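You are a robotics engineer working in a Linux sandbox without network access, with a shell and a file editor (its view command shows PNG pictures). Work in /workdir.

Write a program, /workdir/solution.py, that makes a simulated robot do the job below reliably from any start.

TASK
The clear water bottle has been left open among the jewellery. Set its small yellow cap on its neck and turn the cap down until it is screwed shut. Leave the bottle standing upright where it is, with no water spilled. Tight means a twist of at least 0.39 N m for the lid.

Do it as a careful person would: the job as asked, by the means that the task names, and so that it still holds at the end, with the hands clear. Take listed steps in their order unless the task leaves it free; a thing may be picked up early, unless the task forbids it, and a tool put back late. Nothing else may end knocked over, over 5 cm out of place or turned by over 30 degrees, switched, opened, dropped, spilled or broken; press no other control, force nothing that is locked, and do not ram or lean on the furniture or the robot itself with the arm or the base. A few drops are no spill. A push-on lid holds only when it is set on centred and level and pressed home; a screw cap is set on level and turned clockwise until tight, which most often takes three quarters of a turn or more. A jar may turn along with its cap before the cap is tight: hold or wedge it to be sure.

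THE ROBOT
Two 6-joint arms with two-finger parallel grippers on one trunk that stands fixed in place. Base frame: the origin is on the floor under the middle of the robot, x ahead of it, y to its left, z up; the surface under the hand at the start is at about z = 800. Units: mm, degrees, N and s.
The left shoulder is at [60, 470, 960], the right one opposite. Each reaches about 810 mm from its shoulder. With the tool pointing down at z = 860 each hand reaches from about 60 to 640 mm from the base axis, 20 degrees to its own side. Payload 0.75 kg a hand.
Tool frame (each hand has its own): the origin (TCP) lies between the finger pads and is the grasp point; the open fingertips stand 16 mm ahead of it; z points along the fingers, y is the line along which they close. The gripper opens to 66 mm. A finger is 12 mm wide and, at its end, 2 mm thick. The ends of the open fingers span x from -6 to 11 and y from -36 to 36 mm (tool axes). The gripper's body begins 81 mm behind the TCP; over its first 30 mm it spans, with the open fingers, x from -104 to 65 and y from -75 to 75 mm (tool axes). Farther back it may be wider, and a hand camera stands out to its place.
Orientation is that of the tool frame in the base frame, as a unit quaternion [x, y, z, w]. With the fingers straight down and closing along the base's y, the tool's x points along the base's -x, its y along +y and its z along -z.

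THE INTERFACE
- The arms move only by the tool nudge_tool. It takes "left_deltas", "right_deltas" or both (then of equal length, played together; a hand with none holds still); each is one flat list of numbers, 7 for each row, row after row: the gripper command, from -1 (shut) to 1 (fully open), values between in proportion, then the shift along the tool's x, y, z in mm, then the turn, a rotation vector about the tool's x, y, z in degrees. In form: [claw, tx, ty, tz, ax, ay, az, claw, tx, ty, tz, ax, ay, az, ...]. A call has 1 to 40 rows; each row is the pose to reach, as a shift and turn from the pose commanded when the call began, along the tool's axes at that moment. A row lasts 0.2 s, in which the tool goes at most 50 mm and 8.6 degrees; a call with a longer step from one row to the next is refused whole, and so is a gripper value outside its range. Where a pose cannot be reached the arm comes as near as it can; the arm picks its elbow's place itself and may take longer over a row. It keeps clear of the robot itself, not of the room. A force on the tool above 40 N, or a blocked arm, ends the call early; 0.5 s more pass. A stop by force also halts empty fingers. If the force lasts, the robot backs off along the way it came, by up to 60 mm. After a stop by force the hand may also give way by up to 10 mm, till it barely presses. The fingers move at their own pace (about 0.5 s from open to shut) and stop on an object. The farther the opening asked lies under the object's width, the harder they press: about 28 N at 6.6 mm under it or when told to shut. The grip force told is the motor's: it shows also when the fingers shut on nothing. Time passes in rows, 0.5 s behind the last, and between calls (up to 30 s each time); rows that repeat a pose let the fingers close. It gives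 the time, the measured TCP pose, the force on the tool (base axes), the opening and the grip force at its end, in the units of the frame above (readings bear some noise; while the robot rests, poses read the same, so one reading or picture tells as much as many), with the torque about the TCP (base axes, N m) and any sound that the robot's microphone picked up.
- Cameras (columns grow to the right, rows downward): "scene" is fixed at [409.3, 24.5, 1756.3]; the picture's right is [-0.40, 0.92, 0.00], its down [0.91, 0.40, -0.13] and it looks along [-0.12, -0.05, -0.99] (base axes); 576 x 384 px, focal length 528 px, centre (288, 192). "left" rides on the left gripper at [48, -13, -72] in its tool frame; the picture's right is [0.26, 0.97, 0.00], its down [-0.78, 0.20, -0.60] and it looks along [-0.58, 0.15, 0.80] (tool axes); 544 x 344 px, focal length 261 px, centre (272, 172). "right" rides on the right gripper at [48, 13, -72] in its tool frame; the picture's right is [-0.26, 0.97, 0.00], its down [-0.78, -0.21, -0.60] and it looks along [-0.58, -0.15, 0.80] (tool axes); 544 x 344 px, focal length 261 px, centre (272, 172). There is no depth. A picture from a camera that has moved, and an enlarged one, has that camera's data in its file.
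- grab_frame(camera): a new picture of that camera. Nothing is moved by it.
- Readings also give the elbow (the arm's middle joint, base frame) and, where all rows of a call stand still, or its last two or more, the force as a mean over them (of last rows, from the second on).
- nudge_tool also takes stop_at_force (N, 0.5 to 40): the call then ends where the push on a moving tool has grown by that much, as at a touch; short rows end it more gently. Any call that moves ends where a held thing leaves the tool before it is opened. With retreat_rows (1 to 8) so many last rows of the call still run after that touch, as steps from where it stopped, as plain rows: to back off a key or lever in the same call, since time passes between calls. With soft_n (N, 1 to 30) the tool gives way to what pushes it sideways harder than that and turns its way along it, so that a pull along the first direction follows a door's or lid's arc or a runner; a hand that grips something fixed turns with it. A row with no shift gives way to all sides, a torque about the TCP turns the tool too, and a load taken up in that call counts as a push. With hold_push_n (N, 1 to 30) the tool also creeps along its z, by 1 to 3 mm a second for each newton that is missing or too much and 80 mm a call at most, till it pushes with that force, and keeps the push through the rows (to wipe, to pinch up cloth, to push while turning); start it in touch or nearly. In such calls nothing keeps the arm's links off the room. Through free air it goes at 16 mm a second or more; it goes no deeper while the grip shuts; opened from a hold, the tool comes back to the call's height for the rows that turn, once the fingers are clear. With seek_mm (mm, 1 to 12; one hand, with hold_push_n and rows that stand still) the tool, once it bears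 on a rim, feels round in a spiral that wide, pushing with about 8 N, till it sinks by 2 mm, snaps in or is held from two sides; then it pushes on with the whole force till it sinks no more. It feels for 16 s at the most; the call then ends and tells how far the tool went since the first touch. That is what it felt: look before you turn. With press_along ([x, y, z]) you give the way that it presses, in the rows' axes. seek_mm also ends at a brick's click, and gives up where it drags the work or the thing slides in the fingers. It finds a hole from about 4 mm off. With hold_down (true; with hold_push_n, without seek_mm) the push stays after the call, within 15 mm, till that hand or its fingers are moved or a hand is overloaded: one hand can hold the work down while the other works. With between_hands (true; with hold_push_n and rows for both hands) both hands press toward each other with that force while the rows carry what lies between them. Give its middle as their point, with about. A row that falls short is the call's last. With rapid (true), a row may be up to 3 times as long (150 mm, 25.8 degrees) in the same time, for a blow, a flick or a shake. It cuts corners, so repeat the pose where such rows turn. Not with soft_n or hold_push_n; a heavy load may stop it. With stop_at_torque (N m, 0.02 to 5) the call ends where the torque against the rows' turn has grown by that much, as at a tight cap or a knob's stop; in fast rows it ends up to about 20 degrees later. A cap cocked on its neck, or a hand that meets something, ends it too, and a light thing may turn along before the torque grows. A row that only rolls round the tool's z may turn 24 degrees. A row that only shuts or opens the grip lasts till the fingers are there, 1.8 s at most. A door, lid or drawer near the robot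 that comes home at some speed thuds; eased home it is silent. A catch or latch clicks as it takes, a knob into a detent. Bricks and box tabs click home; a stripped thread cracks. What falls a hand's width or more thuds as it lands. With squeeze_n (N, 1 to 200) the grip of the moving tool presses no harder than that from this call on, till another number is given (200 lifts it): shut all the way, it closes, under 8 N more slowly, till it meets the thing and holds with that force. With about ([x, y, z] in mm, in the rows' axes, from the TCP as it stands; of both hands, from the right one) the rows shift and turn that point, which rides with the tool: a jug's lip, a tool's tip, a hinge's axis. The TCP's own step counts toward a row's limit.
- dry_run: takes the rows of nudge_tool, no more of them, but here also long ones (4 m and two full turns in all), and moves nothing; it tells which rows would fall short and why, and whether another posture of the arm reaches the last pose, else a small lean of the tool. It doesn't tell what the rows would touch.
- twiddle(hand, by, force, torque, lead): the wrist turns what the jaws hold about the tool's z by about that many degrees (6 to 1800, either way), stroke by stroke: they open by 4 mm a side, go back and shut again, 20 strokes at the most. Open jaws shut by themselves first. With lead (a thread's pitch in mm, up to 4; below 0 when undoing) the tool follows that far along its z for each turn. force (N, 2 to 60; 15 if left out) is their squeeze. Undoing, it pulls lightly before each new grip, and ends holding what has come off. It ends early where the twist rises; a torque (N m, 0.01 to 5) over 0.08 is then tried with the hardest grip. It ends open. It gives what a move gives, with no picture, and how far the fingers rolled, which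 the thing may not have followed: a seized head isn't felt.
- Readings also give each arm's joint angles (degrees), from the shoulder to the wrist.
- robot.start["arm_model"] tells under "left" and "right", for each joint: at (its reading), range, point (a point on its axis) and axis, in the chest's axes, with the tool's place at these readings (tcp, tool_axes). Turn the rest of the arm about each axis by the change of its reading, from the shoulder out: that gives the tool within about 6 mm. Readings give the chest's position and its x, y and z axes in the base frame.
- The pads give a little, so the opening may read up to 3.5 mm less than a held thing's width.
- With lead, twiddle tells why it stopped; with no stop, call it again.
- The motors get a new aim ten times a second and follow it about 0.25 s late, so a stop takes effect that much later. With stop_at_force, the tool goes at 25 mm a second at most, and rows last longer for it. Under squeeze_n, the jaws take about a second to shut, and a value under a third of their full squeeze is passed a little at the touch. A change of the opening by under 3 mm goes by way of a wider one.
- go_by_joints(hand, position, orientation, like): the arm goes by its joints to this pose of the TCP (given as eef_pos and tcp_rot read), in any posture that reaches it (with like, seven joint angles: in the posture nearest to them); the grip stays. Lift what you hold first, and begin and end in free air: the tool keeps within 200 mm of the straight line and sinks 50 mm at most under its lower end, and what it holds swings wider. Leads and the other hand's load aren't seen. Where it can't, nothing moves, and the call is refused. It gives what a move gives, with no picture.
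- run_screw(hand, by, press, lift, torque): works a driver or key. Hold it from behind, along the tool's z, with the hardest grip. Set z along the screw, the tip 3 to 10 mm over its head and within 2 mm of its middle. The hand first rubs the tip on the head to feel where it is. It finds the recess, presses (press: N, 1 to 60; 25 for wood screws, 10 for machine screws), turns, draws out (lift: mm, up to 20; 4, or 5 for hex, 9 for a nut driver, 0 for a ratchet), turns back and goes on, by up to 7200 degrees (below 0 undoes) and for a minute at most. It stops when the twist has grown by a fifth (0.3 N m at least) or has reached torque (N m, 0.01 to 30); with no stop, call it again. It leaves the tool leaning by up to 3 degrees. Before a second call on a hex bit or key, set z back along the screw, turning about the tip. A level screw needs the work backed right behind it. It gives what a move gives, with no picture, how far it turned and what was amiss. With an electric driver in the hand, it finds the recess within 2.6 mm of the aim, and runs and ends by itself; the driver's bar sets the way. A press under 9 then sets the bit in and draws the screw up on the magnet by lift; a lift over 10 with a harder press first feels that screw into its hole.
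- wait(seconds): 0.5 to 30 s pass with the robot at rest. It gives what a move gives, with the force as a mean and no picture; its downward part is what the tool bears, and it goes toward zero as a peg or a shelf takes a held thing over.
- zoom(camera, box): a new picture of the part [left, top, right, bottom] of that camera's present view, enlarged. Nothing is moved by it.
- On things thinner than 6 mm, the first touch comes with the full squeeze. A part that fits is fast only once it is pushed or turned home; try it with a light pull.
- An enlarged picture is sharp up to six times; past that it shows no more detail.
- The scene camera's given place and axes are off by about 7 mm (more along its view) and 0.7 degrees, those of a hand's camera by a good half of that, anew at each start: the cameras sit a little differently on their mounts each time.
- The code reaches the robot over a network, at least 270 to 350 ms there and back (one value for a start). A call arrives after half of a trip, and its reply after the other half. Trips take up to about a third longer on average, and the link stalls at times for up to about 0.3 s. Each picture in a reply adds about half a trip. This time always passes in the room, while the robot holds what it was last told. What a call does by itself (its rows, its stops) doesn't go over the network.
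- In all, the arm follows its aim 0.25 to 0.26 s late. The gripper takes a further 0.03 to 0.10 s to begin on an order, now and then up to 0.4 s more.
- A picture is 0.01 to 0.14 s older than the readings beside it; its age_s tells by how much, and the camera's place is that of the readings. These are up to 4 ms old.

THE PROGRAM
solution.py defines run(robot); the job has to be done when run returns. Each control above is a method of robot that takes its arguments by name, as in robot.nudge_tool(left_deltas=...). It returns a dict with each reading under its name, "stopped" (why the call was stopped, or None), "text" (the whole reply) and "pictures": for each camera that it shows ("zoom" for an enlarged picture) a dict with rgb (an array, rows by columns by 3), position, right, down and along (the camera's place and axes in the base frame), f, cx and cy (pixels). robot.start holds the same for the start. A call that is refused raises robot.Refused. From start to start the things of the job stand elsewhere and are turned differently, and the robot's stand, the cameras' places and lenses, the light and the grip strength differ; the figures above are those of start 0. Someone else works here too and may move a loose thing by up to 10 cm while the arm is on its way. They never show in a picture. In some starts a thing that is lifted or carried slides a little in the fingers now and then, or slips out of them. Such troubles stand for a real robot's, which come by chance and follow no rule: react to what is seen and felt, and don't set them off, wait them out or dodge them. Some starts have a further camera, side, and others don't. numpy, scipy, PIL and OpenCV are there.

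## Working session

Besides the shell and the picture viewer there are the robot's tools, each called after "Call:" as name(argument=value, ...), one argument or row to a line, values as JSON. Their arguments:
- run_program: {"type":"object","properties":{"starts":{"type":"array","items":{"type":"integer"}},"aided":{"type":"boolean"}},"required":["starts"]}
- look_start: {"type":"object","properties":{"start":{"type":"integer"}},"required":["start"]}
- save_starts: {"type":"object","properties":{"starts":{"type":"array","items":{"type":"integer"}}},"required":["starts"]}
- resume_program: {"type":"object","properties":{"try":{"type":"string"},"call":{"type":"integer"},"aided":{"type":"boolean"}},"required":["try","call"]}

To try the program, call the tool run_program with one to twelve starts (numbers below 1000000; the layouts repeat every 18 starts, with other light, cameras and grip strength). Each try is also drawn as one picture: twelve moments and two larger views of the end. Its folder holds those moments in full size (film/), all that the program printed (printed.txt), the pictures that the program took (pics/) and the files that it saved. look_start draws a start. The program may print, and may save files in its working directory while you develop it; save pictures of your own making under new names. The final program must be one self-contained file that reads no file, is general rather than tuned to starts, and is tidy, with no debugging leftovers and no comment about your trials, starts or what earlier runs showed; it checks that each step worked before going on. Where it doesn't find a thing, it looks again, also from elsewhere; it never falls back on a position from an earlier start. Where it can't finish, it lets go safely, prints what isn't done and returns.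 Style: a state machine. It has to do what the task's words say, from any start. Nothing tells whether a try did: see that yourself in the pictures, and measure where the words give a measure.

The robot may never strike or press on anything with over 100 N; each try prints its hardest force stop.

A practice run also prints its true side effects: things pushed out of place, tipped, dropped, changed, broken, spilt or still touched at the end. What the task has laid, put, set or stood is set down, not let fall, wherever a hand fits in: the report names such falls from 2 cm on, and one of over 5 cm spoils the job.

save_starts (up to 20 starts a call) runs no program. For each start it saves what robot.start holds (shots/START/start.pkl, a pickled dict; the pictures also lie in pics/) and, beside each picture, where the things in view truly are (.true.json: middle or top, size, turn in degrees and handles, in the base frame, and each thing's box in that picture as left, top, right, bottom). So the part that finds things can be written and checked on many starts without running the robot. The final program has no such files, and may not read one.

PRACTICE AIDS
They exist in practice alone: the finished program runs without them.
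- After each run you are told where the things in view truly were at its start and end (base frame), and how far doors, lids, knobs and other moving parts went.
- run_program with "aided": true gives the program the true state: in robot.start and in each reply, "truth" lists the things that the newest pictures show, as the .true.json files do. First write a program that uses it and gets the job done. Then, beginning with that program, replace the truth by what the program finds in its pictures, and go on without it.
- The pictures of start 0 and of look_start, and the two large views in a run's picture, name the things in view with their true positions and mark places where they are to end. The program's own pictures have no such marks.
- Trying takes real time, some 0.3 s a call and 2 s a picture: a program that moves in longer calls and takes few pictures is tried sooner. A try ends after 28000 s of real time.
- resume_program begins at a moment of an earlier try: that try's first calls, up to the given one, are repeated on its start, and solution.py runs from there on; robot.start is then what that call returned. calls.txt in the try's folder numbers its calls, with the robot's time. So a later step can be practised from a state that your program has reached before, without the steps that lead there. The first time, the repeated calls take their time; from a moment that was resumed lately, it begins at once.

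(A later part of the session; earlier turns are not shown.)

```bash
cd /workdir && sed -n 820,1300p main.py; cat hook.py
```

```text
        cap = self.see_held_cap(view)
        ring = cap and find(view, ring_outline, self.ring, slack, self.axis)
        if ring is None or norm(cap.centre - ring.centre) < 10:
            return None
        self.ring, self.axis = ring.centre, unit(self.axis + 2 * ring.axis)
        height = float((cap.centre - self.ring) @ self.axis)
        return norm(cap.centre - self.ring - height * self.axis), height

    def see_cap(self, arm, guess, slack, axis):
        view = arm.camera.close_up(guess - 4 * self.on_neck * axis, 22 + slack)
        if not self.on_neck:
            return find(view, cap_outline, guess, slack, axis)
        cap = find_cap_on_neck(view, guess, slack, axis)
        if cap is not None:
            self.cap_height = cap.over_ring or self.cap_height
            self.ring, self.axis = cap.centre - self.cap_height * cap.axis, unit(self.axis + 2 * cap.axis)
        return cap

    def note_grasp(self, arm, cap):
        self.held, self.held_axis = arm.axes.T @ (cap.centre - arm.position), arm.axes.T @ cap.axis

    # ---- moves

    def close_on_cap(self, arm, cap, heading, lean, grasp, side_play):
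        """Bring the open fingers round a sighted cap, looking again after each move, and shut them."""
        axis = cap.axis
        for attempt in range(8):
            axes = aligning(UP, axis * np.sign(axis[2])) @ attitude(heading, lean)
            miss = rotation(-UP * heading) @ (cap.centre - arm.point(grasp))
            if np.all(np.abs(miss) < np.array([1.6, side_play, 1.0]) + 0.15 * attempt):
                self.note_grasp(arm, cap)
                arm.grip(-1)
                return arm.has_cap
            above = 16.0 if miss[2] < -30 else 5.0 if miss[2] < -8 and norm(miss[:2]) > 4 else 0.0
            arm.steer(cap.centre - axes @ grasp + above * UP, axes)
            cap = self.see_cap(arm, cap.centre, 10.0, axis)
            if cap is None:
                return False
            axis = unit(2 * axis + cap.axis)
        return False

    def hover(self, heading, lean, grasp, back, height, aside=0.0):
        """Bring a point of the capper's hand so far behind the ring, over it and away from the holder."""
        arm, axes = self.capper, attitude(heading, lean)
        offset = rotation(UP * heading) @ [-back, aside * arm.side, height]
        # A camera that sees the bottle's axis lean misjudges heights from afar by as much.
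        self.ring = self.ring + UP * ((self.ring + offset - arm.point(grasp)) @ (self.axis - UP))
        arm.steer(self.ring + offset - axes @ grasp, axes, 20.0)

    def view_capped_neck(self, heading):
        """Swing the open capper round to a heading and sight the cap on the neck, or None."""
        before, swing = self.ring, heading - self.capper.heading
        self.ring = before + self.drift * swing
        for back, height, slack in ((32, 30, 18.0), (55, 32, 26.0), (85, 45, 38.0)):
            self.hover(heading, self.turn_lean, TURN_POINT, back, height)
            cap = self.see_cap(self.capper, self.ring + self.cap_height * self.axis, slack, self.axis)
            if cap is not None:
                if abs(swing) > 15:
                    self.drift += ((self.ring - before) / swing - self.drift) * min(abs(swing) / 35, 1)
                return cap
        return None

    def open_over_neck(self):
        """Open the capper's fingers and draw them just clear of the cap."""
        arm = self.capper
        if arm.has_cap:
            self.ring = arm.point(self.held) - self.cap_height * self.axis
        arm.let_go(0.8)
        self.hover(arm.heading, self.turn_lean, TURN_POINT, 32, 30)

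    def holder_gate(self):
        """The pose, level and short of the bottle, by which the holder comes and goes."""
        arm = self.holder
        heading = arm.bearing_to(self.bottle)
        place = arm.shoulder + min(arm.distance_to(self.bottle) - 135, 520) * ahead(heading)
        return at_height(place, RING_Z + 20), attitude(heading, 90)

    def release_bottle(self):
        arm = self.holder
        if not self.at_bottle:
            return
        arm.grip(1)
        if norm((arm.position - self.bottle)[:2]) < 80:
            arm.steer(at_height(arm.position, RING_Z - 20), arm.axes)
            arm.go(arm.command[0] - 80 * ahead(arm.heading), pace=15.0)
        arm.go(*self.holder_gate())
        self.at_bottle = False
        arm.park()

    def put_cap_down(self, spot):
        """Lower the carried cap until the table bears it, and let go."""
        arm = self.carrier
        heading = self.pick_heading(arm, spot)
        axes = attitude(arm.bearing_to(spot) + 30 if heading is None else heading, LEAN)
        arm.park()
        arm.go(at_height(spot, TRAVEL_Z), axes)
        arm.steer(at_height(spot, TABLE + 60), axes, 25.0)
        for _ in range(16):
            z = arm.position[2]
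            arm.go(arm.command[0] - 7 * UP, pace=3.0)
            if z - arm.position[2] < 1.0:
                break
        arm.grip(1)
        self.carrier = None
        arm.park()

    def let_go_safely(self):
        steps = [self.open_over_neck] if self.on_neck and self.capper.claw < 0 else []
        steps += [self.capper.park, self.release_bottle]
        if self.carrier is not None:
            steps.append(lambda: self.put_cap_down(self.shared_spot()))
        for step in steps + [self.holder.park]:
            try:
                step()
            except (Stopped, self.link.robot.Refused) as reason:
                print(f"While letting go: {reason}")

    # ---- states

    def prepare(self):
        """Clear the view of the table and find how the hands' cameras sit."""
        for arm in self.arms:
            for lean in (20, 5, 30):
                arm.park(lean=lean)
                if arm.camera.calibrate():
                    break
            else:
                raise GiveUp(f"the {arm.name} camera does not show its fingers")
            arm.easy_posture = arm.reading("joint angles").tolist()
        return self.locate

    def locate(self):
        self.find_bottle()
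        self.cap = self.look_for(cap_outline, CAP_Z)
        if self.cap is None:
            raise GiveUp("the cap is nowhere to be seen")
        return self.pick_cap

    def pick_cap(self):
        arm = self.choose_picker()
        heading = self.pick_heading(arm, self.cap)
        axes = attitude(heading, LEAN)
        lookout = self.cap - axes @ (PICK_POINT + [0, 0, 90])
        arm.go(at_height(lookout, TRAVEL_Z + 10), axes, 35.0)
        arm.steer(lookout, axes, 25.0)
        cap = find_loose_cap(arm.camera.close_up(self.cap, 60.0), self.cap, 40.0)
        if cap is not None:
            cap = find_loose_cap(arm.camera.close_up(cap.centre, 22.0), cap.centre, 4.0)
        if cap is not None:
            self.overturned = cap.axis[2] < 0
            if arm is self.choose_picker() and self.close_on_cap(arm, cap, heading, LEAN, PICK_POINT, 2.5):
                self.carrier = arm
                arm.go(arm.command[0] + 60 * UP - 30 * ahead(heading), pace=12.0)
                return self.carry_cap
        arm.grip(1)
        arm.park()
        return self.locate

    def carry_cap(self):
        """Bring the cap, right way up in the capper's fingers, to where its camera shows the neck."""
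        self.carrier.rise()
        if not self.carrier.has_cap:
            return self.start_over
        if self.overturned:
            return self.hand_over
        if self.carrier is not self.capper:
            self.put_cap_down(self.shared_spot())
            return self.locate
        self.ring, self.axis = self.bottle, UP
        self.hover(self.seat_heading, LEAN, self.held, 80, 65, 80)
        return self.hold_bottle if self.capper.has_cap else self.start_over

    def hand_over(self):
        """Hold the overturned cap up from below, right way up, and take it with the other hand."""
        giver = self.carrier
        taker = self.holder if giver is self.capper else self.capper
        giver.go(*giver.offering_pose(90))
        place, axes = giver.offering_pose(180)
        giver.go(place - axes @ self.held, axes)
        heading = bearing(axes[:, 2]) + 90 * giver.side
        axes = attitude(heading, LEAN)
        for back in (80, 110, 65):
            taker.grip(1)
            taker.steer(MEETING_PLACE - axes @ (TURN_POINT + [0, 0, back]), axes, 25.0)
            cap = taker.camera.see(cap_outline, MEETING_PLACE, 45.0)
            if cap is not None and self.close_on_cap(taker, cap, heading, LEAN, TURN_POINT, 1.2):
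                self.carrier, self.overturned = taker, False
                giver.grip(1)
                giver.go(giver.command[0] - 70 * giver.axes[:, 2], pace=12.0)
                taker.go(taker.command[0] - 70 * ahead(heading))
                giver.park()
                return self.carry_cap
            if not giver.has_cap:
                return self.start_over
        raise GiveUp("the overturned cap does not pass from hand to hand")

    def hold_bottle(self):
        """Centre the holder's fingers on the neck, lower them to the bottle's shoulder and shut them."""
        arm = self.holder
        self.at_bottle = True
        arm.swing(*self.holder_gate())
        forward, axes = ahead(self.hold_heading), attitude(self.hold_heading, 90)
        arm.steer(self.bottle - 115 * forward, axes, 25.0)
        ring = arm.camera.see(ring_outline, self.bottle, 45.0)
        if ring is None:
            return self.relocate_bottle
        axis = unit(UP + 3 * (ring.axis - forward * (ring.axis @ forward)))
        axes = aligning(UP, axis) @ axes
        for short in (45, 0, 0, 0):
            miss = arm.axes.T @ (ring.centre - arm.position)
            if abs(miss[1]) < 3 and abs(miss[2]) < 8:
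                break
            arm.steer(ring.centre + 6 * axis - short * forward, axes)
            ring = arm.camera.see(ring_outline, ring.centre, 13.0, axis)
            if ring is None:
                return self.relocate_bottle
        goal = ring.centre - HOLD_BELOW_RING * axis
        for _ in range(3):
            arm.grip(1)
            for _ in range(3):
                arm.steer(goal, axes, 8.0)
                if abs((goal - arm.position) @ axes[:, 1]) < 0.8:
                    break
            arm.grip(-1)
            if not 20 < arm.opening < HOLD_WIDTH - 4:
                break
            goal = arm.position - min((HOLD_WIDTH - arm.opening) / SHOULDER_TAPER, 20) * axis
        if not arm.has_bottle:
            return self.relocate_bottle
        arm.bear_down()
        self.hold_command = arm.command
        return self.sight_neck

    def relocate_bottle(self):
        self.release_bottle()
        self.capper.park(lean=LEAN)
        self.find_bottle()
        return self.carry_cap

    def sight_neck(self):
        """From beside the neck, see where it is and how the cap now sits in the fingers."""
        arm = self.capper
        self.ring, self.axis = self.bottle, UP
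        for slack, places in ((38.0, ((80, 58, 78), (95, 60, 105), (60, 50, 55))),
                              (14.0, ((44, 35, 38), (60, 42, 50)))):
            for place in places:
                self.hover(self.seat_heading, LEAN, self.held, *place)
                if not arm.has_cap:
                    return self.start_over
                ring = arm.camera.see(ring_outline, self.ring, slack, self.axis)
                if ring is not None:
                    self.ring, self.axis = ring.centre, ring.axis
                    break
            else:
                return self.relocate_bottle
        self.see_held_cap(arm.camera.close_up(arm.point(self.held), 30.0))
        self.hover(self.seat_heading, LEAN, self.held, 12, ON_RIM + 10)
        return self.seat_cap

    def seat_cap(self):
        """Bring the cap level and centred over the rim, and lower it onto the thread."""
        arm, tilts, lowered = self.capper, [], False
        for attempt in range(14):
            if not arm.has_cap:
                return self.recover
            seen = self.see_cap_over_ring(8.0 if attempt else 14.0)
            if seen is None:
                break
            aside, height = seen
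            if height < ON_THREAD + 1 and aside < 4 and self.cap_is_seated():
                self.carrier, self.on_neck, self.cap_height, self.turned = None, True, height, 0.0
                self.open_over_neck()
                return self.regrip
            if lowered and aside < 4.5:
                arm.feel_in(-self.axis)
                lowered = False
                continue
            lowered = aside < 1.2 + 0.1 * attempt and height < ON_RIM + 8
            goal = ON_THREAD - 4 if lowered else ON_RIM + (6 if aside > 5 else 3)
            tilts.append(self.held_axis)
            axes = aligning(arm.axes @ unit(np.mean(tilts[-3:], 0)), self.axis) @ arm.axes
            arm.steer(self.ring + goal * self.axis - axes @ self.held, axes, 5.0)
        arm.steer(arm.position + 30 * UP, arm.axes)
        return self.sight_neck

    def regrip(self):
        """Sight the cap from both ends of the stroke, and take it at the stroke's start."""
        self.holder.play([self.hold_command])
        end = self.view_capped_neck(self.last_heading)
        cap = self.view_capped_neck(self.first_heading)
        if cap is None:
            return self.start_over if end is None else self.regrip
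        if not self.close_on_cap(self.capper, cap, self.first_heading, self.turn_lean, TURN_POINT, 1.0):
            self.open_over_neck()
            return self.regrip
        if self.cap_height > ON_THREAD + 1:
            self.carrier, self.on_neck = self.capper, False
            return self.seat_cap
        return self.turn_cap

    def turn_cap(self):
        """One clockwise stroke about the bottle's axis, pushing lightly, until the twist is there."""
        arm = self.capper
        pivot, start_axes = arm.point(self.held), arm.axes
        stroke = self.first_heading - self.last_heading
        aim, angle, strained, twists = (arm.position - 4 * UP, arm.axes), 0.0, 0.0, [0.0]
        while angle < stroke - 1 and strained < 24:
            step = min(4.0 if twists[-1] > TWIST_RISING else 11.0, stroke - angle)
            angle += step
            axes = rotation(-self.axis * angle) @ start_axes
            last, aim = aim, (pivot - self.drift * angle - 4 * UP - axes @ self.held, axes)
            arm.steer(*aim, after=last)
            if not arm.has_cap:
                break
            # Joint friction adds to the turning wrist's reading and takes from the holding one's.
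            twists.append((arm.reading("moment")[2] - self.holder.reading("moment")[2]) / 2)
            strained += step * (min(twists[-2:]) > TWIST_RISING)
            self.turned += step
            self.twist = max(self.twist, min(twists[-2:]))
            if self.twist > TWIST_AIM:
                break
        self.open_over_neck()
        if self.twist > TWIST_AIM or strained >= 24:
            return self.inspect
        if self.turned > 1000:
            raise GiveUp("the cap turns without getting tight")
        return self.regrip

    def inspect(self):
        """The cap resists: see that it sits low on the neck and that the twist was enough."""
        for heading in (self.capper.heading, self.first_heading, self.last_heading):
            cap = self.view_capped_neck(heading)
            if cap is not None and self.cap_height < SCREWED_HOME and self.twist > TIGHT + 0.05:
                return self.finish
        self.twist = 0.0
        return self.regrip

    def finish(self):
        """Take both hands away and see that the shut bottle stands where it stood."""
        self.capper.park()
        self.release_bottle()
        top = self.bottle + 11 * UP
        if all(camera.confirm(cap_outline, top, top[2], 25.0) is None for camera in self.fixed_cameras):
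            print("Not confirmed: no fixed camera shows the cap over the bottle's place.")
        print(f"Done: the cap is screwed home, turned {self.turned:.0f} degrees to {self.twist:.2f} N m.")
        return None

    def recover(self):
        """After a stop or a slip, go on from wherever the cap now is."""
        if self.carrier is not None and self.carrier.has_cap:
            self.carrier.rise()
            return self.sight_neck if self.holder.has_bottle else self.relocate_bottle
        if self.holder.has_bottle and norm((self.capper.position - self.ring)[:2]) < (110 if self.on_neck else 30):
            self.carrier, self.on_neck = None, True
            self.open_over_neck()
            return self.inspect if self.twist > TIGHT + 0.05 else self.regrip
        return self.finish if self.on_neck and self.twist > TIGHT else self.start_over

    def start_over(self):
        """The cap is neither in a hand nor on the neck: clear the table's view and look for it."""
        self.carrier, self.on_neck, self.twist = None, False, 0.0
        self.capper.grip(1)
        self.capper.park()
        self.release_bottle()
        self.holder.grip(1)
        self.holder.park()
        return self.locate


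def run(robot):
    Job(robot).run()

# ================= development hook (not part of the final file)
import pickle, time as _t, traceback
np.set_printoptions(precision=1,suppress=True,linewidth=200)
_MOV=[];_LOG=[];_TXT=[];_J=[None];_N=[0]
def _p(*a): _TXT.append(' '.join(str(x) for x in a))
def _truth():
    T={t['name']:t for t in _J[0].link.readings.get('truth',[])}
    return ' '.join(f"{n[0]}{np.array(T[n]['centre'],int)}y{T[n]['yaw']:.0f}t{T[n]['tilt']}" for n in('water bottle','lid') if n in T)
_call=Link.call
def _c(self,control,**k):
    r=_call(self,control,**k);_N[0]+=1
    if control in('zoom','grab_frame'):
        p=dict(list(r['pictures'].values())[0]);p['rgb']=cv2.imencode('.png',np.ascontiguousarray(p['rgb']))[1]
        cam=[c for c in _J[0].fixed_cameras+[a.camera for a in _J[0].arms] if c.name==k['camera']][0]
        p['position']=p['position']+cam.shift()
        _LOG.append(dict(cam=k['camera'],pic=p,finds=[],call=_N[0],truth=r.get('truth'),now={a:b for a,b in self.readings.items() if a.startswith(('left_','right_'))}))
    elif control in('nudge_tool','go_by_joints'):
        for a in _J[0].arms:
            if a.name+'_deltas' in k or k.get('hand')==a.name:
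                if control=='go_by_joints':_p('SWING')
                o=[b for b in _J[0].arms if b is not a][0]
                odd=[l for l in r['text'].split('\n') if not l.startswith(('left_','right_','time','chest','left joints','right joints','head'))]
                _p(f"#{_N[0]} {r['time']} {a.name[0]}",a.position,'e',a.position-a.command[0],f"h{a.heading:.0f}",'F',a.reading('contact_force').round().astype(int),'Mz %.2f %.2f'%(a.reading('moment')[2],o.reading('moment')[2]),'g',a.opening,'q',np.delete(a.reading('joint angles'),2).round().astype(int),_truth(),*odd)
    return r
Link.call=_c
_st=Arm.steer
def _s(self,position,axes,pace=10.0,after=None):
    before=(self.pose,self.command,self.sag.copy())
    _st(self,position,axes,pace,after)
    _MOV.append(dict(arm=self.name,before=before,goal=(position,axes),pose=self.pose,command=self.command,after=after is not None,n=_N[0]))
    _TXT[-1]=_TXT[-1].replace(' e ',' miss '+str(self.position-position)+' e ',1)
Arm.steer=_s
_find=find
def find(view,outline,guess,slack,axis=UP,*a,**k):
    s=_find(view,outline,guess,slack,axis,*a,**k)
    if view is None: _p('   OUT OF VIEW');return s
    e=_LOG[-1];e['finds'].append((outline.__name__,np.array(guess),slack,np.array(axis),None if s is None else tuple(s)))
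    t=f"   p{len(_LOG)-1} {e['cam']} {outline.__name__[:4]}"
    if s is None:_p(t,'MISS',guess)
    else:
        arm=[a for a in _J[0].arms if a.name==e['cam']]
        _p(t,s.centre,'d',s.centre-guess,'tilt',np.degrees(s.axis[:2]),'v' if s.axis[2]<0 else '',f"{s.contrast:.2f} {s.fit:.2f}",*(['tool',arm[0].axes.T@(s.centre-arm[0].position)] if arm else []))
    return s
_or=Job.see_cap_over_ring
def _o(self,slack):
    r=_or(self,slack)
    if r:_p('   OVER %.1f %.1f ang %.1f'%(*r,angle_between(self.capper.axes@self.held_axis,self.axis)))
    return r
Job.see_cap_over_ring=_o
_fn=find_cap_on_neck
def find_cap_on_neck(view,guess,slack,axis):
    s=_fn(view,guess,slack,axis)
    if view is not None:_LOG[-1]['neck']=(guess,slack,axis)
    _TXT[-1]+=' NONECK' if s is None else f" H{s.over_ring and round(s.over_ring,1)} D{s.centre-guess}";return s
def _wrap(n):
    f=getattr(Job,n)
    def g(self,*a):
        _p('STATE',n,self.link.readings['time'],f"turned {self.turned:.0f} twist {self.twist:.2f} heads {self.hold_heading:.0f} {self.first_heading:.0f} {self.last_heading:.0f} drift",self.drift);return f(self,*a)
    g.__name__=n;setattr(Job,n,g)
_names=[n for n in vars(Job) if callable(getattr(Job,n)) and not n.startswith('__')]
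for _n in _names[_names.index('prepare'):]+['let_go_safely']:_wrap(_n)
def run(robot):
    if 'left' not in robot.start.get('pictures',{}) or 'scene' not in robot.start['pictures'] or 'arm_model' not in robot.start:
        P={}
        for c in('scene','side','left','right'):
            try:P.update(robot.grab_frame(camera=c)['pictures'])
            except Exception:pass
        robot.start.update(robot.wait(seconds=0.5));robot.start['pictures']=P
        robot.start.setdefault('arm_model',{'left':{'point':[0,[60,470,0]]},'right':{'point':[0,[60,-470,0]]}})
    j=_J[0]=Job(robot)
    for a in j.arms:
        if a.reading('grip_force')>5:a.claw=-1
    try: (globals().get('EXP') or Job.run)(j)
    finally:
        _p('END',j.link.readings['time'],'mount',*[a.camera.error for a in j.arms],'cpu %.0f'%_t.process_time())
        import re;pickle.dump(_MOV,open('mov.pkl','wb'));open('log.txt','w').write(re.sub(r' +',' ',re.sub(r'\[ +','[',re.sub(r' +\]',']','\n'.join(_TXT))))+'\n');pickle.dump(_LOG,open('log.pkl','wb'))
```

```bash
cd /workdir && cat main.py hook.py > solution.py && cat sm.py && cat tw.py && cat show.py && cat ed.py
```

```text
import sys,re,glob
for d in sorted(glob.glob(f'runs/{sys.argv[1]}_*'),key=lambda d:int(d.split('start')[1])):
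    L=open(d+'/log.txt').read().split('\n');T='\n'.join(L)
    st=[l.split()[1] for l in L if l.startswith('STATE')]
    ab=' '.join({'regrip':'r','turn_cap':'t','prepare':'','locate':'loc','pick_cap':'pick','carry_cap':'carry','hold_bottle':'hold','sight_neck':'sight','seat_cap':'seat'}.get(s,s) for s in st)
    ab=re.sub(r'( r t)+',lambda m:f' rt*{len(m.group(0))//4}',ab).replace(' loc pick carry hold sight seat',' STD').replace('inspect finish','OK')
    W=[re.search(r'w\[(.*?)\]y(-?\d+)t(\d+)',l) for l in L];W=[w for w in W if w]
    tr=''
    if W:
        P=[[int(x) for x in w.group(1).split()] for w in W]
        tr=f"w{P[0][:2]} d{P[-1][0]-P[0][0]},{P[-1][1]-P[0][1]} yaw{(int(W[-1].group(2))-int(W[0].group(2))+180)%360-180} tilt{max(int(w.group(3)) for w in W)}"
    ov=[l.split()[2] for l in L if 'OVER' in l];H=re.findall(r' H(\d\S*)',T)
    F=max(sum(float(x)**2 for x in f.split())**.5 for f in re.findall(r' F \[(.*?)\]',T))
    print(d[9:],ab,'|',tr,'MISS',sum('MISS' in l or 'NONECK' in l for l in L),'oor',T.count('out of reach'),'stop',T.count('stopped in'),'seek',T.count('first touch'),'over',len(ov),f'F{F:.0f} H',H[-1:],'|',open(d+'/printed.txt').read().strip()[-90:].replace('Done: the cap is screwed home, turned ',''))
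import sys,re,glob
for pat in sys.argv[1:]:
  for d in sorted(glob.glob(f'runs/{pat}*'),key=lambda d:int(d.split('start')[1])):
    T=open(d+'/log.txt').read()
    if 'STATE inspect' not in T:continue
    L=T.split('STATE inspect')[0].split('STATE turn_cap',1)[1].split('\n')
    out=[];on=True
    for l in L:
        if l.startswith('STATE'):on='turn_cap' in l;out+=['|']*on
        m=re.search(r'Mz (\S+) (\S+) g (\S+)',l);w=re.search(r'w\[.*?\]y(-?\d+)t\d+ l\[.*?\]y(-?\d+)',l)
        if on and m and float(m.group(3))<40:out.append(f"{float(m.group(1))*100:.0f}/{-float(m.group(2))*100:.0f}"+(f"({w.group(1)},{(int(w.group(1))-int(w.group(2)))%360})" if w else ''))
    g=re.findall(r' g (\S+) ',T.split('STATE sight_neck')[0])[-1]
    print(d[5:],'g',g,' '.join(out[-11:-1]))
import sys,pickle
from main import *
import main
from mont import mont
def load(run):
    log=pickle.load(open(f'runs/{run}/log.pkl','rb'))
    return log
def view_of(e):
    p=dict(e['pic']);p['rgb']=cv2.imdecode(p['rgb'],1);return View(p)
def draw(e,label=''):
    v=view_of(e);im=cv2.resize(v.rgb[:,:,::-1].astype(np.uint8),None,fx=2,fy=2)
    for name,guess,slack,axis,s in e['finds']:
        c,a=(guess,axis) if s is None else s[:2]
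        for u in v.project(c+getattr(main,name)(v,c,a)[0])[::2]:cv2.circle(im,tuple((u*2).astype(int).tolist()),2,(0,0,255) if s is None else (0,255,0),-1)
    if e['cam'] in('left','right'):im=im[::-1,::-1].copy()
    cv2.putText(im,label,(5,35),0,1.2,(0,255,0),2);return im
if __name__=='__main__':
    ims=[]
    for arg in sys.argv[2:]:
        run,sel=arg.split(':');log=load(run)
        ims+=[draw(log[i],f"{run[4:]} p{i} {log[i]['cam']}") for i in eval(f'[{sel}]')]
    k=int(sys.argv[1]);mont(ims,'/tmp/m.png',k,1600//k,1012//k)
import re
class Ed:
    def __init__(s,p='main.py'):s.p=p;s.t=open(p).read()
    def r(s,a,b,n=1):
        assert s.t.count(a)==n,(s.t.count(a),a);s.t=s.t.replace(a,b)
    def fn(s,name,new,indent='    '):
        m=list(re.finditer(rf'^{indent}def {name}\(.*?(?=^\s*\n+^{{0}}(?:{indent})?[^\s])|^{indent}def {name}\(.*\Z'.replace('^{0}',''),s.t,re.S|re.M));assert len(m)==1,name
        s.t=s.t[:m[0].start()]+new.strip('\n')+'\n'+s.t[m[0].end():]
    def save(s):open(s.p,'w').write(s.t)
```

Call:
run_program(
  starts=[108,109,110,112,114,115,116,119,120,121,122,124],
  aided=true,
)

```text
start 108: the program ran to its end; ended at 244 s after 158 calls; force stops 0; side effects: none; picture: runs/019_start108/film.png
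truly, at the start (base frame, mm): water bottle middle [478.0, 25.0, 907.0], turned 34.0 degrees; lid middle [370.0, -30.0, 806.0], turned -90.0 degrees; rose gold butterfly bracelet chain middle [596.0, -93.0, 844.0]
truly, at the end (base frame, mm): water bottle middle [481.0, 27.0, 907.0], turned 31.0 degrees; lid middle [478.0, 27.0, 1011.0], turned -19.0 degrees; rose gold marquise ring middle [530.0, -309.0, 820.0], turned -88.0 degrees; gold bar ring middle [510.0, -373.0, 820.0], turned -91.0 degrees; pearl sprig ring middle [552.0, -308.0, 820.0], turned -88.0 degrees; rose gold bar ring middle [531.0, -373.0, 820.0], turned -91.0 degrees; shell ring tray middle [564.0, -309.0, 811.0], turned -88.0 degrees; rose gold wreath ring middle [552.0, -372.0, 819.0], turned -91.0 degrees; wreath ring tray middle [545.0, -375.0, 811.0], turned -91.0 degrees; rose gold butterfly bracelet chain middle [596.0, -93.0, 844.0]; knot ring tray middle [595.0, -242.0, 811.0], turned -91.0 degrees; gold wreath ring middle [573.0, -373.0, 819.0], turned -91.0 degrees; dull gold band middle [535.0, 355.0, 805.0], turned -80.0 degrees; green ring dish middle [550.0, 340.0, 809.0], turned -90.0 degrees; dull silver twist ring middle [562.0, 322.0, 805.0], turned -30.0 degrees; silver butterfly bracelet middle [636.0, -131.0, 854.0], turned -88.0 degrees
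Done: the cap is screwed home, turned 291 degrees to 0.64 N m.

start 109: the program ran to its end; ended at 228 s after 153 calls; force stops 0; side effects: none; picture: runs/019_start109/film.png
truly, at the start (base frame, mm): water bottle middle [410.0, 25.0, 906.0], turned -62.0 degrees; lid middle [370.0, -80.0, 806.0], turned -90.0 degrees; bracelet display block middle [618.0, -182.0, 827.0], turned -90.0 degrees; knot ring tray middle [594.0, -292.0, 811.0], turned -91.0 degrees; shell ring tray middle [564.0, -359.0, 811.0], turned -88.0 degrees; cleaning drawer middle [403.0, 90.0, 699.0], slid to 0.0 (shut 0.0, open 280.0)
truly, at the end (base frame, mm): water bottle middle [413.0, 27.0, 906.0], turned -62.0 degrees; lid middle [413.0, 27.0, 1010.0], turned -40.0 degrees; rose gold marquise ring middle [529.0, -360.0, 820.0], turned -88.0 degrees; rose gold butterfly bracelet chain middle [599.0, -220.0, 844.0]; pearl sprig ring middle [552.0, -359.0, 820.0], turned -88.0 degrees; dull gold band middle [535.0, 305.0, 805.0], turned -80.0 degrees; gold bar ring middle [510.0, -423.0, 820.0], turned -91.0 degrees; green ring dish middle [550.0, 290.0, 809.0], turned -90.0 degrees; dull silver twist ring middle [562.0, 272.0, 805.0], turned -30.0 degrees; rose gold spiral ring middle [572.0, -358.0, 819.0], turned -88.0 degrees; rose gold bar ring middle [531.0, -424.0, 820.0], turned -91.0 degrees; shell ring tray middle [564.0, -359.0, 811.0], turned -88.0 degrees; knot ring tray middle [594.0, -292.0, 811.0], turned -91.0 degrees; bracelet display block middle [618.0, -182.0, 827.0], turned -90.0 degrees; rose gold wreath ring middle [552.0, -422.0, 819.0], turned -91.0 degrees; white shell ring middle [593.0, -359.0, 819.0], turned -88.0 degrees
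truly, parts that move: cleaning drawer slides from 0 (shut) to 280 (open) mm: 0 at the start, 0 to 0 on the way, 0 at the end; cleaner start key slides from 0 (shut) to 2 (open) mm: -0 at the start, -0 to -0 on the way, -0 at the end
Done: the cap is screwed home, turned 279 degrees to 0.61 N m.

start 110: the program ran to its end; ended at 295 s after 193 calls; force stops 0; side effects: none; picture: runs/019_start110/film.png
truly, at the start (base frame, mm): water bottle middle [528.0, 60.0, 906.0], turned -178.0 degrees; lid middle [370.0, -130.0, 806.0], turned -90.0 degrees
truly, at the end (base frame, mm): water bottle middle [533.0, 62.0, 906.0], turned 171.0 degrees; lid middle [533.0, 62.0, 1010.0], turned -19.0 degrees; scale tare key middle [498.0, 364.0, 819.0], slid to -0.0 (shut 0.0, open 2.0); dull gold band middle [535.0, 255.0, 805.0], turned -80.0 degrees; rose gold butterfly bracelet chain middle [599.0, -270.0, 844.0]; rose gold knot ring middle [559.0, -341.0, 820.0], turned -91.0 degrees; green ring dish middle [550.0, 240.0, 809.0], turned -90.0 degrees; rose gold marquise ring middle [529.0, -410.0, 820.0], turned -88.0 degrees; dull silver twist ring middle [562.0, 222.0, 805.0], turned -30.0 degrees; pearl sprig ring middle [552.0, -409.0, 820.0], turned -88.0 degrees; bracelet display block middle [618.0, -232.0, 827.0], turned -90.0 degrees; jewellery scale middle [545.0, 400.0, 811.0], turned -90.0 degrees; knot ring tray middle [594.0, -342.0, 811.0], turned -91.0 degrees; rose gold spiral ring middle [572.0, -408.0, 819.0], turned -88.0 degrees; shell ring tray middle [564.0, -409.0, 811.0], turned -88.0 degrees
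truly, parts that move: scale tare key slides from 0 (shut) to 2 (open) mm: -0 at the start, -0 to -0 on the way, -0 at the end; cleaner start key slides from 0 (shut) to 2 (open) mm: -0 at the start, -0 to -0 on the way, -0 at the end; cleaner lid turns from 0 (shut) to 105 (open) degrees: -0 at the start, -0 to -0 on the way, -0 at the end
Done: the cap is screwed home, turned 311 degrees to 0.74 N m.

start 112: the program ran to its end; ended at 236 s after 151 calls; force stops 0; side effects: none; picture: runs/019_start112/film.png
truly, at the start (base frame, mm): water bottle middle [449.0, -99.0, 906.0], turned -120.0 degrees; lid middle [370.0, -130.0, 806.0], turned -90.0 degrees; rose gold butterfly bracelet chain middle [596.0, -193.0, 844.0]; rose gold marquise ring middle [530.0, -409.0, 820.0], turned -88.0 degrees; cleaning drawer middle [403.0, 40.0, 699.0], slid to 0.0 (shut 0.0, open 280.0); bracelet display block middle [618.0, -232.0, 827.0], turned -90.0 degrees; pearl sprig ring middle [552.0, -408.0, 820.0], turned -88.0 degrees
truly, at the end (base frame, mm): water bottle middle [451.0, -101.0, 906.0], turned -125.0 degrees; lid middle [451.0, -100.0, 1010.0], turned 5.0 degrees; scale tare key middle [498.0, 364.0, 819.0], slid to -0.0 (shut 0.0, open 2.0); dull gold band middle [535.0, 255.0, 805.0], turned -80.0 degrees; green ring dish middle [550.0, 240.0, 809.0], turned -90.0 degrees; dull silver twist ring middle [562.0, 222.0, 805.0], turned -30.0 degrees; rose gold butterfly bracelet chain middle [599.0, -270.0, 844.0]; rose gold marquise ring middle [530.0, -409.0, 820.0], turned -88.0 degrees; silver knot ring middle [581.0, -340.0, 820.0], turned -92.0 degrees; jewellery scale middle [545.0, 400.0, 811.0], turned -90.0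 degrees; pearl sprig ring middle [552.0, -408.0, 820.0], turned -88.0 degrees; bracelet display block middle [618.0, -232.0, 827.0], turned -90.0 degrees; silver butterfly bracelet chain middle [636.0, -269.0, 846.0]
truly, parts that move: cleaning drawer slides from 0 (shut) to 280 (open) mm: 0 at the start, 0 to 0 on the way, 0 at the end; scale tare key slides from 0 (shut) to 2 (open) mm: -0 at the start, -0 to -0 on the way, -0 at the end
Done: the cap is screwed home, turned 297 degrees to 0.64 N m.

start 114: the program ran to its end; ended at 248 s after 166 calls; force stops 0; side effects: none; picture: runs/019_start114/film.png
truly, at the start (base frame, mm): water bottle middle [474.0, 163.0, 906.0], turned 154.0 degrees; lid middle [420.0, -80.0, 806.0], turned -90.0 degrees; green ring dish middle [600.0, 290.0, 809.0], turned -90.0 degrees
truly, at the end (base frame, mm): water bottle middle [475.0, 165.0, 906.0], turned 151.0 degrees; lid middle [475.0, 165.0, 1010.0], turned 5.0 degrees; rose gold marquise ring middle [579.0, -360.0, 820.0], turned -88.0 degrees; gold bar ring middle [560.0, -423.0, 820.0], turned -91.0 degrees; dull gold band middle [585.0, 305.0, 805.0], turned -80.0 degrees; scale tare key middle [548.0, 414.0, 819.0], slid to -0.0 (shut 0.0, open 2.0); pearl sprig ring middle [602.0, -359.0, 820.0], turned -88.0 degrees
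truly, parts that move: scale tare key slides from 0 (shut) to 2 (open) mm: -0 at the start, -0 to -0 on the way, -0 at the end; cleaning drawer slides from 0 (shut) to 280 (open) mm: 0 at the start, 0 to 0 on the way, 0 at the end; cleaner start key slides from 0 (shut) to 2 (open) mm: -0 at the start, -0 to -0 on the way, -0 at the end; cleaner lid turns from 0 (shut) to 105 (open) degrees: -0 at the start, -0 to -0 on the way, -0 at the end
Done: the cap is screwed home, turned 290 degrees to 0.59 N m.

start 115: the program ran to its end; ended at 247 s after 175 calls; force stops 0; side effects: none; picture: runs/019_start115/film.png
truly, at the start (base frame, mm): water bottle middle [473.0, -14.0, 907.0], turned 131.0 degrees; lid middle [370.0, -30.0, 806.0], turned -90.0 degrees; shell ring tray middle [564.0, -309.0, 811.0], turned -88.0 degrees; knot ring tray middle [594.0, -242.0, 811.0], turned -91.0 degrees; bracelet display block middle [618.0, -132.0, 827.0], turned -90.0 degrees
truly, at the end (base frame, mm): water bottle middle [476.0, -17.0, 907.0], turned 123.0 degrees; lid middle [474.0, -17.0, 1010.0], turned 16.0 degrees; rose gold marquise ring middle [529.0, -310.0, 820.0], turned -88.0 degrees; gold bar ring middle [510.0, -373.0, 820.0], turned -91.0 degrees; pearl sprig ring middle [552.0, -309.0, 820.0], turned -88.0 degrees; rose gold bar ring middle [531.0, -374.0, 820.0], turned -91.0 degrees; rose gold butterfly bracelet chain middle [599.0, -170.0, 844.0]; dull gold band middle [535.0, 355.0, 805.0], turned -80.0 degrees; rose gold spiral ring middle [572.0, -308.0, 819.0], turned -88.0 degrees; green ring dish middle [550.0, 340.0, 809.0], turned -90.0 degrees; shell ring tray middle [564.0, -309.0, 811.0], turned -88.0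 degrees; rose gold wreath ring middle [552.0, -372.0, 819.0], turned -91.0 degrees; dull silver twist ring middle [562.0, 322.0, 805.0], turned -30.0 degrees; wreath ring tray middle [545.0, -375.0, 811.0], turned -91.0 degrees; knot ring tray middle [594.0, -242.0, 811.0], turned -91.0 degrees; gold wreath ring middle [573.0, -373.0, 819.0], turned -91.0 degrees
truly, parts that move: scale tare key slides from 0 (shut) to 2 (open) mm: -0 at the start, -0 to -0 on the way, -0 at the end
Done: the cap is screwed home, turned 295 degrees to 0.57 N m.

start 116: the program ran to its end; ended at 230 s after 150 calls; force stops 0; side effects: none; picture: runs/019_start116/film.png
truly, at the start (base frame, mm): water bottle middle [469.0, 62.0, 907.0], turned -119.0 degrees; lid middle [370.0, -30.0, 806.0], turned -90.0 degrees; cleaning drawer middle [403.0, 140.0, 699.0], slid to 0.0 (shut 0.0, open 280.0); bracelet display block middle [618.0, -132.0, 827.0], turned -90.0 degrees
truly, at the end (base frame, mm): water bottle middle [467.0, 64.0, 907.0], turned -122.0 degrees; lid middle [466.0, 64.0, 1010.0], turned -36.0 degrees; rose gold marquise ring middle [530.0, -309.0, 820.0], turned -88.0 degrees; gold bar ring middle [510.0, -373.0, 820.0], turned -91.0 degrees; pearl sprig ring middle [552.0, -309.0, 820.0], turned -88.0 degrees; rose gold bar ring middle [531.0, -373.0, 820.0], turned -91.0 degrees; rose gold butterfly bracelet chain middle [599.0, -170.0, 844.0]; rose gold spiral ring middle [573.0, -308.0, 819.0], turned -88.0 degrees; shell ring tray middle [564.0, -309.0, 811.0], turned -88.0 degrees; rose gold wreath ring middle [552.0, -372.0, 819.0], turned -91.0 degrees; wreath ring tray middle [545.0, -375.0, 811.0], turned -91.0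 degrees; dull gold band middle [535.0, 355.0, 805.0], turned -80.0 degrees; knot ring tray middle [595.0, -242.0, 811.0], turned -91.0 degrees; gold wreath ring middle [573.0, -373.0, 819.0], turned -91.0 degrees; green ring dish middle [550.0, 340.0, 809.0], turned -90.0 degrees; dull silver twist ring middle [562.0, 322.0, 805.0], turned -30.0 degrees
truly, parts that move: cleaning drawer slides from 0 (shut) to 280 (open) mm: 0 at the start, 0 to 0 on the way, 0 at the end; scale tare key slides from 0 (shut) to 2 (open) mm: -0 at the start, -0 to -0 on the way, -0 at the end; cleaner start key slides from 0 (shut) to 2 (open) mm: -0 at the start, -0 to -0 on the way, -0 at the end
Done: the cap is screwed home, turned 291 degrees to 0.65 N m.

start 119: the program ran to its end; ended at 222 s after 148 calls; force stops 0; side effects: none; picture: runs/019_start119/film.png
truly, at the start (base frame, mm): water bottle middle [495.0, 173.0, 906.0], turned 92.0 degrees; lid middle [370.0, -80.0, 806.0], turned -90.0 degrees; green ring dish middle [550.0, 290.0, 809.0], turned -90.0 degrees; rose gold butterfly bracelet chain middle [596.0, -143.0, 844.0]; scale tare key middle [498.0, 414.0, 819.0], slid to -0.0 (shut 0.0, open 2.0)
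truly, at the end (base frame, mm): water bottle middle [494.0, 175.0, 906.0], turned 93.0 degrees; lid middle [494.0, 175.0, 1010.0], turned 7.0 degrees; rose gold marquise ring middle [529.0, -360.0, 820.0], turned -88.0 degrees; rose gold butterfly bracelet chain middle [599.0, -220.0, 844.0]; pearl sprig ring middle [552.0, -359.0, 820.0], turned -88.0 degrees; gold bar ring middle [510.0, -423.0, 820.0], turned -91.0 degrees; dull gold band middle [535.0, 305.0, 805.0], turned -80.0 degrees; scale tare key middle [498.0, 414.0, 819.0], slid to -0.0 (shut 0.0, open 2.0); rose gold spiral ring middle [572.0, -358.0, 819.0], turned -88.0 degrees; green ring dish middle [550.0, 290.0, 809.0], turned -90.0 degrees; rose gold bar ring middle [531.0, -424.0, 820.0], turned -91.0 degrees; shell ring tray middle [564.0, -359.0, 811.0], turned -88.0 degrees; dull silver twist ring middle [562.0, 272.0, 805.0], turned -30.0 degrees; knot ring tray middle [594.0, -292.0, 811.0], turned -91.0 degrees; silver butterfly bracelet chain middle [636.0, -219.0, 846.0]; rose gold wreath ring middle [552.0, -422.0, 819.0], turned -91.0 degrees
truly, parts that move: scale tare key slides from 0 (shut) to 2 (open) mm: -0 at the start, -0 to -0 on the way, -0 at the end; cleaner start key slides from 0 (shut) to 2 (open) mm: -0 at the start, -0 to -0 on the way, -0 at the end; cleaner lid turns from 0 (shut) to 105 (open) degrees: -0 at the start, -0 to -0 on the way, -0 at the end
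Done: the cap is screwed home, turned 281 degrees to 0.65 N m.

start 120: the program ran to its end; ended at 285 s after 180 calls; force stops 0; side effects: none; picture: runs/019_start120/film.png
truly, at the start (base frame, mm): water bottle middle [455.0, -49.0, 906.0], turned 171.0 degrees; lid middle [370.0, -80.0, 806.0], turned -90.0 degrees; bracelet display block middle [618.0, -182.0, 827.0], turned -90.0 degrees; knot ring tray middle [595.0, -292.0, 811.0], turned -91.0 degrees; shell ring tray middle [564.0, -359.0, 811.0], turned -88.0 degrees
truly, at the end (base frame, mm): water bottle middle [457.0, -51.0, 906.0], turned 170.0 degrees; lid middle [457.0, -51.0, 1010.0], turned 16.0 degrees; dull gold band middle [535.0, 305.0, 805.0], turned -80.0 degrees; scale tare key middle [498.0, 414.0, 819.0], slid to -0.0 (shut 0.0, open 2.0); green ring dish middle [550.0, 290.0, 809.0], turned -90.0 degrees; dull silver twist ring middle [562.0, 272.0, 805.0], turned -30.0 degrees; rose gold marquise ring middle [530.0, -359.0, 820.0], turned -88.0 degrees; pearl sprig ring middle [552.0, -358.0, 820.0], turned -88.0 degrees; gold bar ring middle [510.0, -423.0, 820.0], turned -91.0 degrees; rose gold spiral ring middle [573.0, -358.0, 819.0], turned -88.0 degrees; rose gold bar ring middle [531.0, -423.0, 820.0], turned -91.0 degrees; shell ring tray middle [564.0, -359.0, 811.0], turned -88.0 degrees; knot ring tray middle [595.0, -292.0, 811.0], turned -91.0 degrees; bracelet display block middle [618.0, -182.0, 827.0], turned -90.0 degrees; jewellery scale middle [545.0, 450.0, 811.0], turned -90.0 degrees; rose gold wreath ring middle [552.0, -422.0, 819.0], turned -91.0 degrees
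truly, parts that move: scale tare key slides from 0 (shut) to 2 (open) mm: -0 at the start, -0 to -0 on the way, -0 at the end
Done: the cap is screwed home, turned 298 degrees to 0.61 N m.

start 121: the program ran to its end; ended at 299 s after 201 calls; force stops 0; side effects: none; picture: runs/019_start121/film.png
truly, at the start (base frame, mm): water bottle middle [581.0, 111.0, 906.0], turned 51.0 degrees; lid middle [420.0, -80.0, 806.0], turned -90.0 degrees
truly, at the end (base frame, mm): water bottle middle [582.0, 115.0, 906.0], turned 53.0 degrees; lid middle [582.0, 115.0, 1010.0], turned -6.0 degrees; rose gold marquise ring middle [580.0, -359.0, 820.0], turned -88.0 degrees; dull gold band middle [585.0, 305.0, 805.0], turned -80.0 degrees; scale tare key middle [548.0, 414.0, 819.0], slid to -0.0 (shut 0.0, open 2.0); green ring dish middle [600.0, 290.0, 809.0], turned -90.0 degrees; rose gold butterfly bracelet chain middle [649.0, -220.0, 844.0]
truly, parts that move: scale tare key slides from 0 (shut) to 2 (open) mm: -0 at the start, -0 to -0 on the way, -0 at the end; cleaning drawer slides from 0 (shut) to 280 (open) mm: 0 at the start, 0 to 0 on the way, 0 at the end; cleaner start key slides from 0 (shut) to 2 (open) mm: -0 at the start, -0 to -0 on the way, -0 at the end; cleaner lid turns from 0 (shut) to 105 (open) degrees: -0 at the start, -0 to -0 on the way, -0 at the end
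Done: the cap is screwed home, turned 280 degrees to 0.59 N m.

start 122: the program ran to its end; ended at 286 s after 191 calls; force stops 0; side effects: none; picture: runs/019_start122/film.png
truly, at the start (base frame, mm): water bottle middle [513.0, 181.0, 906.0], turned 2.0 degrees; green ring dish middle [550.0, 290.0, 809.0], turned -90.0 degrees; scale tare key middle [498.0, 414.0, 819.0], slid to -0.0 (shut 0.0, open 2.0); wreath ring tray middle [545.0, -425.0, 811.0], turned -91.0 degrees; lid middle [370.0, -80.0, 806.0], turned -90.0 degrees; shell ring tray middle [564.0, -359.0, 811.0], turned -88.0 degrees
truly, at the end (base frame, mm): water bottle middle [515.0, 182.0, 906.0], turned 2.0 degrees; lid middle [515.0, 182.0, 1010.0], turned -3.0 degrees; rose gold marquise ring middle [530.0, -359.0, 820.0], turned -88.0 degrees; rose gold butterfly bracelet chain middle [599.0, -220.0, 844.0]; dull gold band middle [535.0, 305.0, 805.0], turned -80.0 degrees; scale tare key middle [498.0, 414.0, 819.0], slid to -0.0 (shut 0.0, open 2.0); pearl sprig ring middle [552.0, -358.0, 820.0], turned -88.0 degrees; green ring dish middle [550.0, 290.0, 809.0], turned -90.0 degrees; gold bar ring middle [510.0, -423.0, 820.0], turned -91.0 degrees; dull silver twist ring middle [562.0, 272.0, 805.0], turned -30.0 degrees; rose gold spiral ring middle [573.0, -358.0, 819.0], turned -88.0 degrees; rose gold bar ring middle [531.0, -423.0, 820.0], turned -91.0 degrees; shell ring tray middle [564.0, -359.0, 811.0], turned -88.0 degrees; knot ring tray middle [594.0, -292.0, 811.0], turned -91.0 degrees; bracelet display block middle [618.0, -182.0, 827.0], turned -90.0 degrees; rose gold wreath ring middle [552.0, -422.0, 819.0], turned -91.0 degrees
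truly, parts that move: scale tare key slides from 0 (shut) to 2 (open) mm: -0 at the start, -0 to -0 on the way, -0 at the end; cleaner start key slides from 0 (shut) to 2 (open) mm: -0 at the start, -0 to -0 on the way, -0 at the end; cleaner lid turns from 0 (shut) to 105 (open) degrees: -0 at the start, -0 to -0 on the way, -0 at the end
Done: the cap is screwed home, turned 281 degrees to 0.65 N m.

start 124: the program ran to its end; ended at 263 s after 172 calls; force stops 0; side effects: none; picture: runs/019_start124/film.png
truly, at the start (base frame, mm): water bottle middle [486.0, 126.0, 906.0], turned 85.0 degrees; lid middle [370.0, -80.0, 806.0], turned -90.0 degrees; green ring dish middle [550.0, 290.0, 809.0], turned -90.0 degrees; rose gold butterfly bracelet chain middle [596.0, -143.0, 844.0]; rose gold butterfly bracelet middle [599.0, -182.0, 854.0], turned -88.0 degrees; silver butterfly bracelet chain middle [634.0, -144.0, 846.0]
truly, at the end (base frame, mm): water bottle middle [489.0, 128.0, 906.0], turned 85.0 degrees; lid middle [489.0, 128.0, 1010.0], turned -11.0 degrees; rose gold marquise ring middle [530.0, -359.0, 820.0], turned -88.0 degrees; rose gold knot ring middle [559.0, -291.0, 820.0], turned -91.0 degrees; rose gold butterfly bracelet middle [599.0, -182.0, 854.0], turned -88.0 degrees; pearl sprig ring middle [552.0, -358.0, 820.0], turned -88.0 degrees; gold bar ring middle [510.0, -423.0, 820.0], turned -91.0 degrees; dull gold band middle [535.0, 305.0, 805.0], turned -80.0 degrees; rose gold butterfly bracelet chain middle [596.0, -143.0, 844.0]; green ring dish middle [550.0, 290.0, 809.0], turned -90.0 degrees; rose gold bar ring middle [531.0, -423.0, 820.0], turned -91.0 degrees; rose gold spiral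 ring middle [573.0, -358.0, 819.0], turned -88.0 degrees; dull silver twist ring middle [562.0, 272.0, 805.0], turned -30.0 degrees; shell ring tray middle [564.0, -359.0, 811.0], turned -88.0 degrees; knot ring tray middle [594.0, -292.0, 811.0], turned -91.0 degrees; silver butterfly bracelet middle [636.0, -181.0, 854.0], turned -88.0 degrees
truly, parts that move: cleaner start key slides from 0 (shut) to 2 (open) mm: -0 at the start, -0 to -0 on the way, -0 at the end; cleaner lid turns from 0 (shut) to 105 (open) degrees: -0 at the start, -0 to -0 on the way, -0 at the end
Done: the cap is screwed home, turned 291 degrees to 0.59 N m.
```

```bash
cd /workdir && python sm.py 019 && python tw.py 019
```

```text
start108  STD rt*4 OK | w[478, 25] d3,2 yaw-3 tilt1 MISS 0 oor 0 stop 0 seek 0 over 4 F24 H ['10.6'] | 291 degrees to 0.64 N m.
start109  STD rt*4 OK | w[410, 25] d3,2 yaw0 tilt1 MISS 0 oor 0 stop 0 seek 0 over 4 F28 H ['10.6'] | 279 degrees to 0.61 N m.
start110  STD rt*2 r rt*3 OK | w[528, 60] d5,2 yaw-11 tilt2 MISS 1 oor 0 stop 1 seek 1 over 6 F32 H ['10.6'] | 311 degrees to 0.74 N m.
start112  STD rt*4 OK | w[449, -99] d2,-2 yaw-5 tilt1 MISS 0 oor 0 stop 0 seek 0 over 3 F26 H ['10.4'] | 297 degrees to 0.64 N m.
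start114  STD rt*4 OK | w[474, 163] d1,2 yaw-3 tilt1 MISS 0 oor 0 stop 0 seek 0 over 5 F25 H ['10.6'] | 290 degrees to 0.59 N m.
start115  STD rt*5 OK | w[473, -14] d3,-3 yaw-8 tilt1 MISS 0 oor 0 stop 0 seek 0 over 3 F24 H ['10.4'] | 295 degrees to 0.57 N m.
start116  STD rt*4 OK | w[469, 62] d-2,2 yaw-3 tilt2 MISS 0 oor 0 stop 0 seek 0 over 3 F24 H ['10.4'] | 291 degrees to 0.65 N m.
start119  STD rt*4 OK | w[495, 173] d-1,2 yaw1 tilt3 MISS 0 oor 0 stop 0 seek 0 over 5 F29 H ['10.4'] | 281 degrees to 0.65 N m.
start120  loc pick carry hold sight relocate_bottle carry hold sight seat rt*4 OK | w[455, -49] d2,-2 yaw-1 tilt1 MISS 3 oor 0 stop 0 seek 0 over 3 F28 H ['10.4'] | 298 degrees to 0.61 N m.
start121  STD r rt*5 OK | w[581, 111] d1,4 yaw2 tilt6 MISS 0 oor 4 stop 0 seek 0 over 4 F26 H ['10.4'] | 280 degrees to 0.59 N m.
start122  STD rt*6 OK | w[513, 181] d2,1 yaw0 tilt1 MISS 1 oor 0 stop 0 seek 0 over 3 F33 H ['10.6'] | 281 degrees to 0.65 N m.
start124  loc pick carry hold relocate_bottle carry hold sight seat rt*4 OK | w[486, 126] d3,2 yaw0 tilt1 MISS 2 oor 0 stop 1 seek 1 over 5 F25 H ['10.4'] | 291 degrees to 0.59 N m.
019_start108 g 47.3 27/6(33,21) -8/-4(33,21) | 28/18(33,31) 58/42(33,41) 66/40(33,44) 70/47(32,47) 68/34(32,48) 69/59(32,50) 71/57(31,51)
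019_start109 g 47.7 25/16(-62,301) 30/3(-62,312) 31/10(-62,319) 21/7(-62,319) | 50/33(-62,329) 63/30(-62,333) 72/34(-62,336) 79/44(-62,338) 75/49(-62,339)
019_start110 g 48.3 59/6(180,177) 64/21(178,179) 67/29(176,181) 76/30(175,183) 77/32(175,185) 89/34(175,187) 1/11(175,187) | 84/65(172,189) 88/65(171,191)
019_start112 g 48.7 23/17(-122,186) 16/1(-122,193) -2/-4(-122,194) | 18/-17(-122,204) 43/-4(-122,215) 68/31(-124,222) 74/37(-124,226) 81/47(-124,229) 79/57(-125,231)
019_start114 g 51.8 -13/-14(154,103) | 25/24(154,113) 30/12(154,124) 42/42(154,134) 46/31(154,137) 62/22(154,141) 72/38(154,144) 79/39(152,145) 89/41(151,147)
019_start115 g 50.7 19/12(128,74) 23/8(127,84) -31/3(127,84) | 46/11(127,94) 55/24(126,97) 42/26(126,100) 68/40(124,102) 67/47(124,106) 76/64(123,108)
019_start116 g 48.4 23/-2(-118,240) 7/-1(-118,240) | 22/19(-119,250) 52/31(-119,260) 59/37(-119,264) 67/32(-119,267) 67/44(-120,270) 79/56(-120,273) 75/55(-122,274)
019_start119 g 50.9 27/15(93,40) 28/19(93,40) | 22/20(93,52) 25/34(93,62) 34/19(93,66) 48/32(93,76) 70/28(93,80) 80/57(93,83) 85/45(93,86)
019_start120 g 52.4 -25/-12(171,120) | 22/-13(171,130) 53/12(170,140) 61/35(170,143) 65/40(170,147) 62/44(170,148) 66/46(170,149) 71/51(170,152) 88/60(170,154)
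019_start121 g 47.1 25/14(53,7) 29/-3(53,9) 2/-7(53,9) | 30/14(53,20) 14/5(53,31) 20/-6(53,42) 59/18(53,52) 85/33(53,56) 95/41(53,60)
019_start122 g 55.4 2/2(2,302) 23/7(2,312) 26/5(2,323) 32/2(2,334) 35/4(2,341) 14/-1(2,341) | 22/27(2,352) 82/48(2,2) 89/63(2,5)
019_start124 g 50.7 -14/2(86,50) | 29/3(86,61) 14/6(86,71) 25/11(86,82) 55/23(85,92) 71/46(85,94) 70/41(85,95) 76/42(85,96) 83/59(85,97)
```

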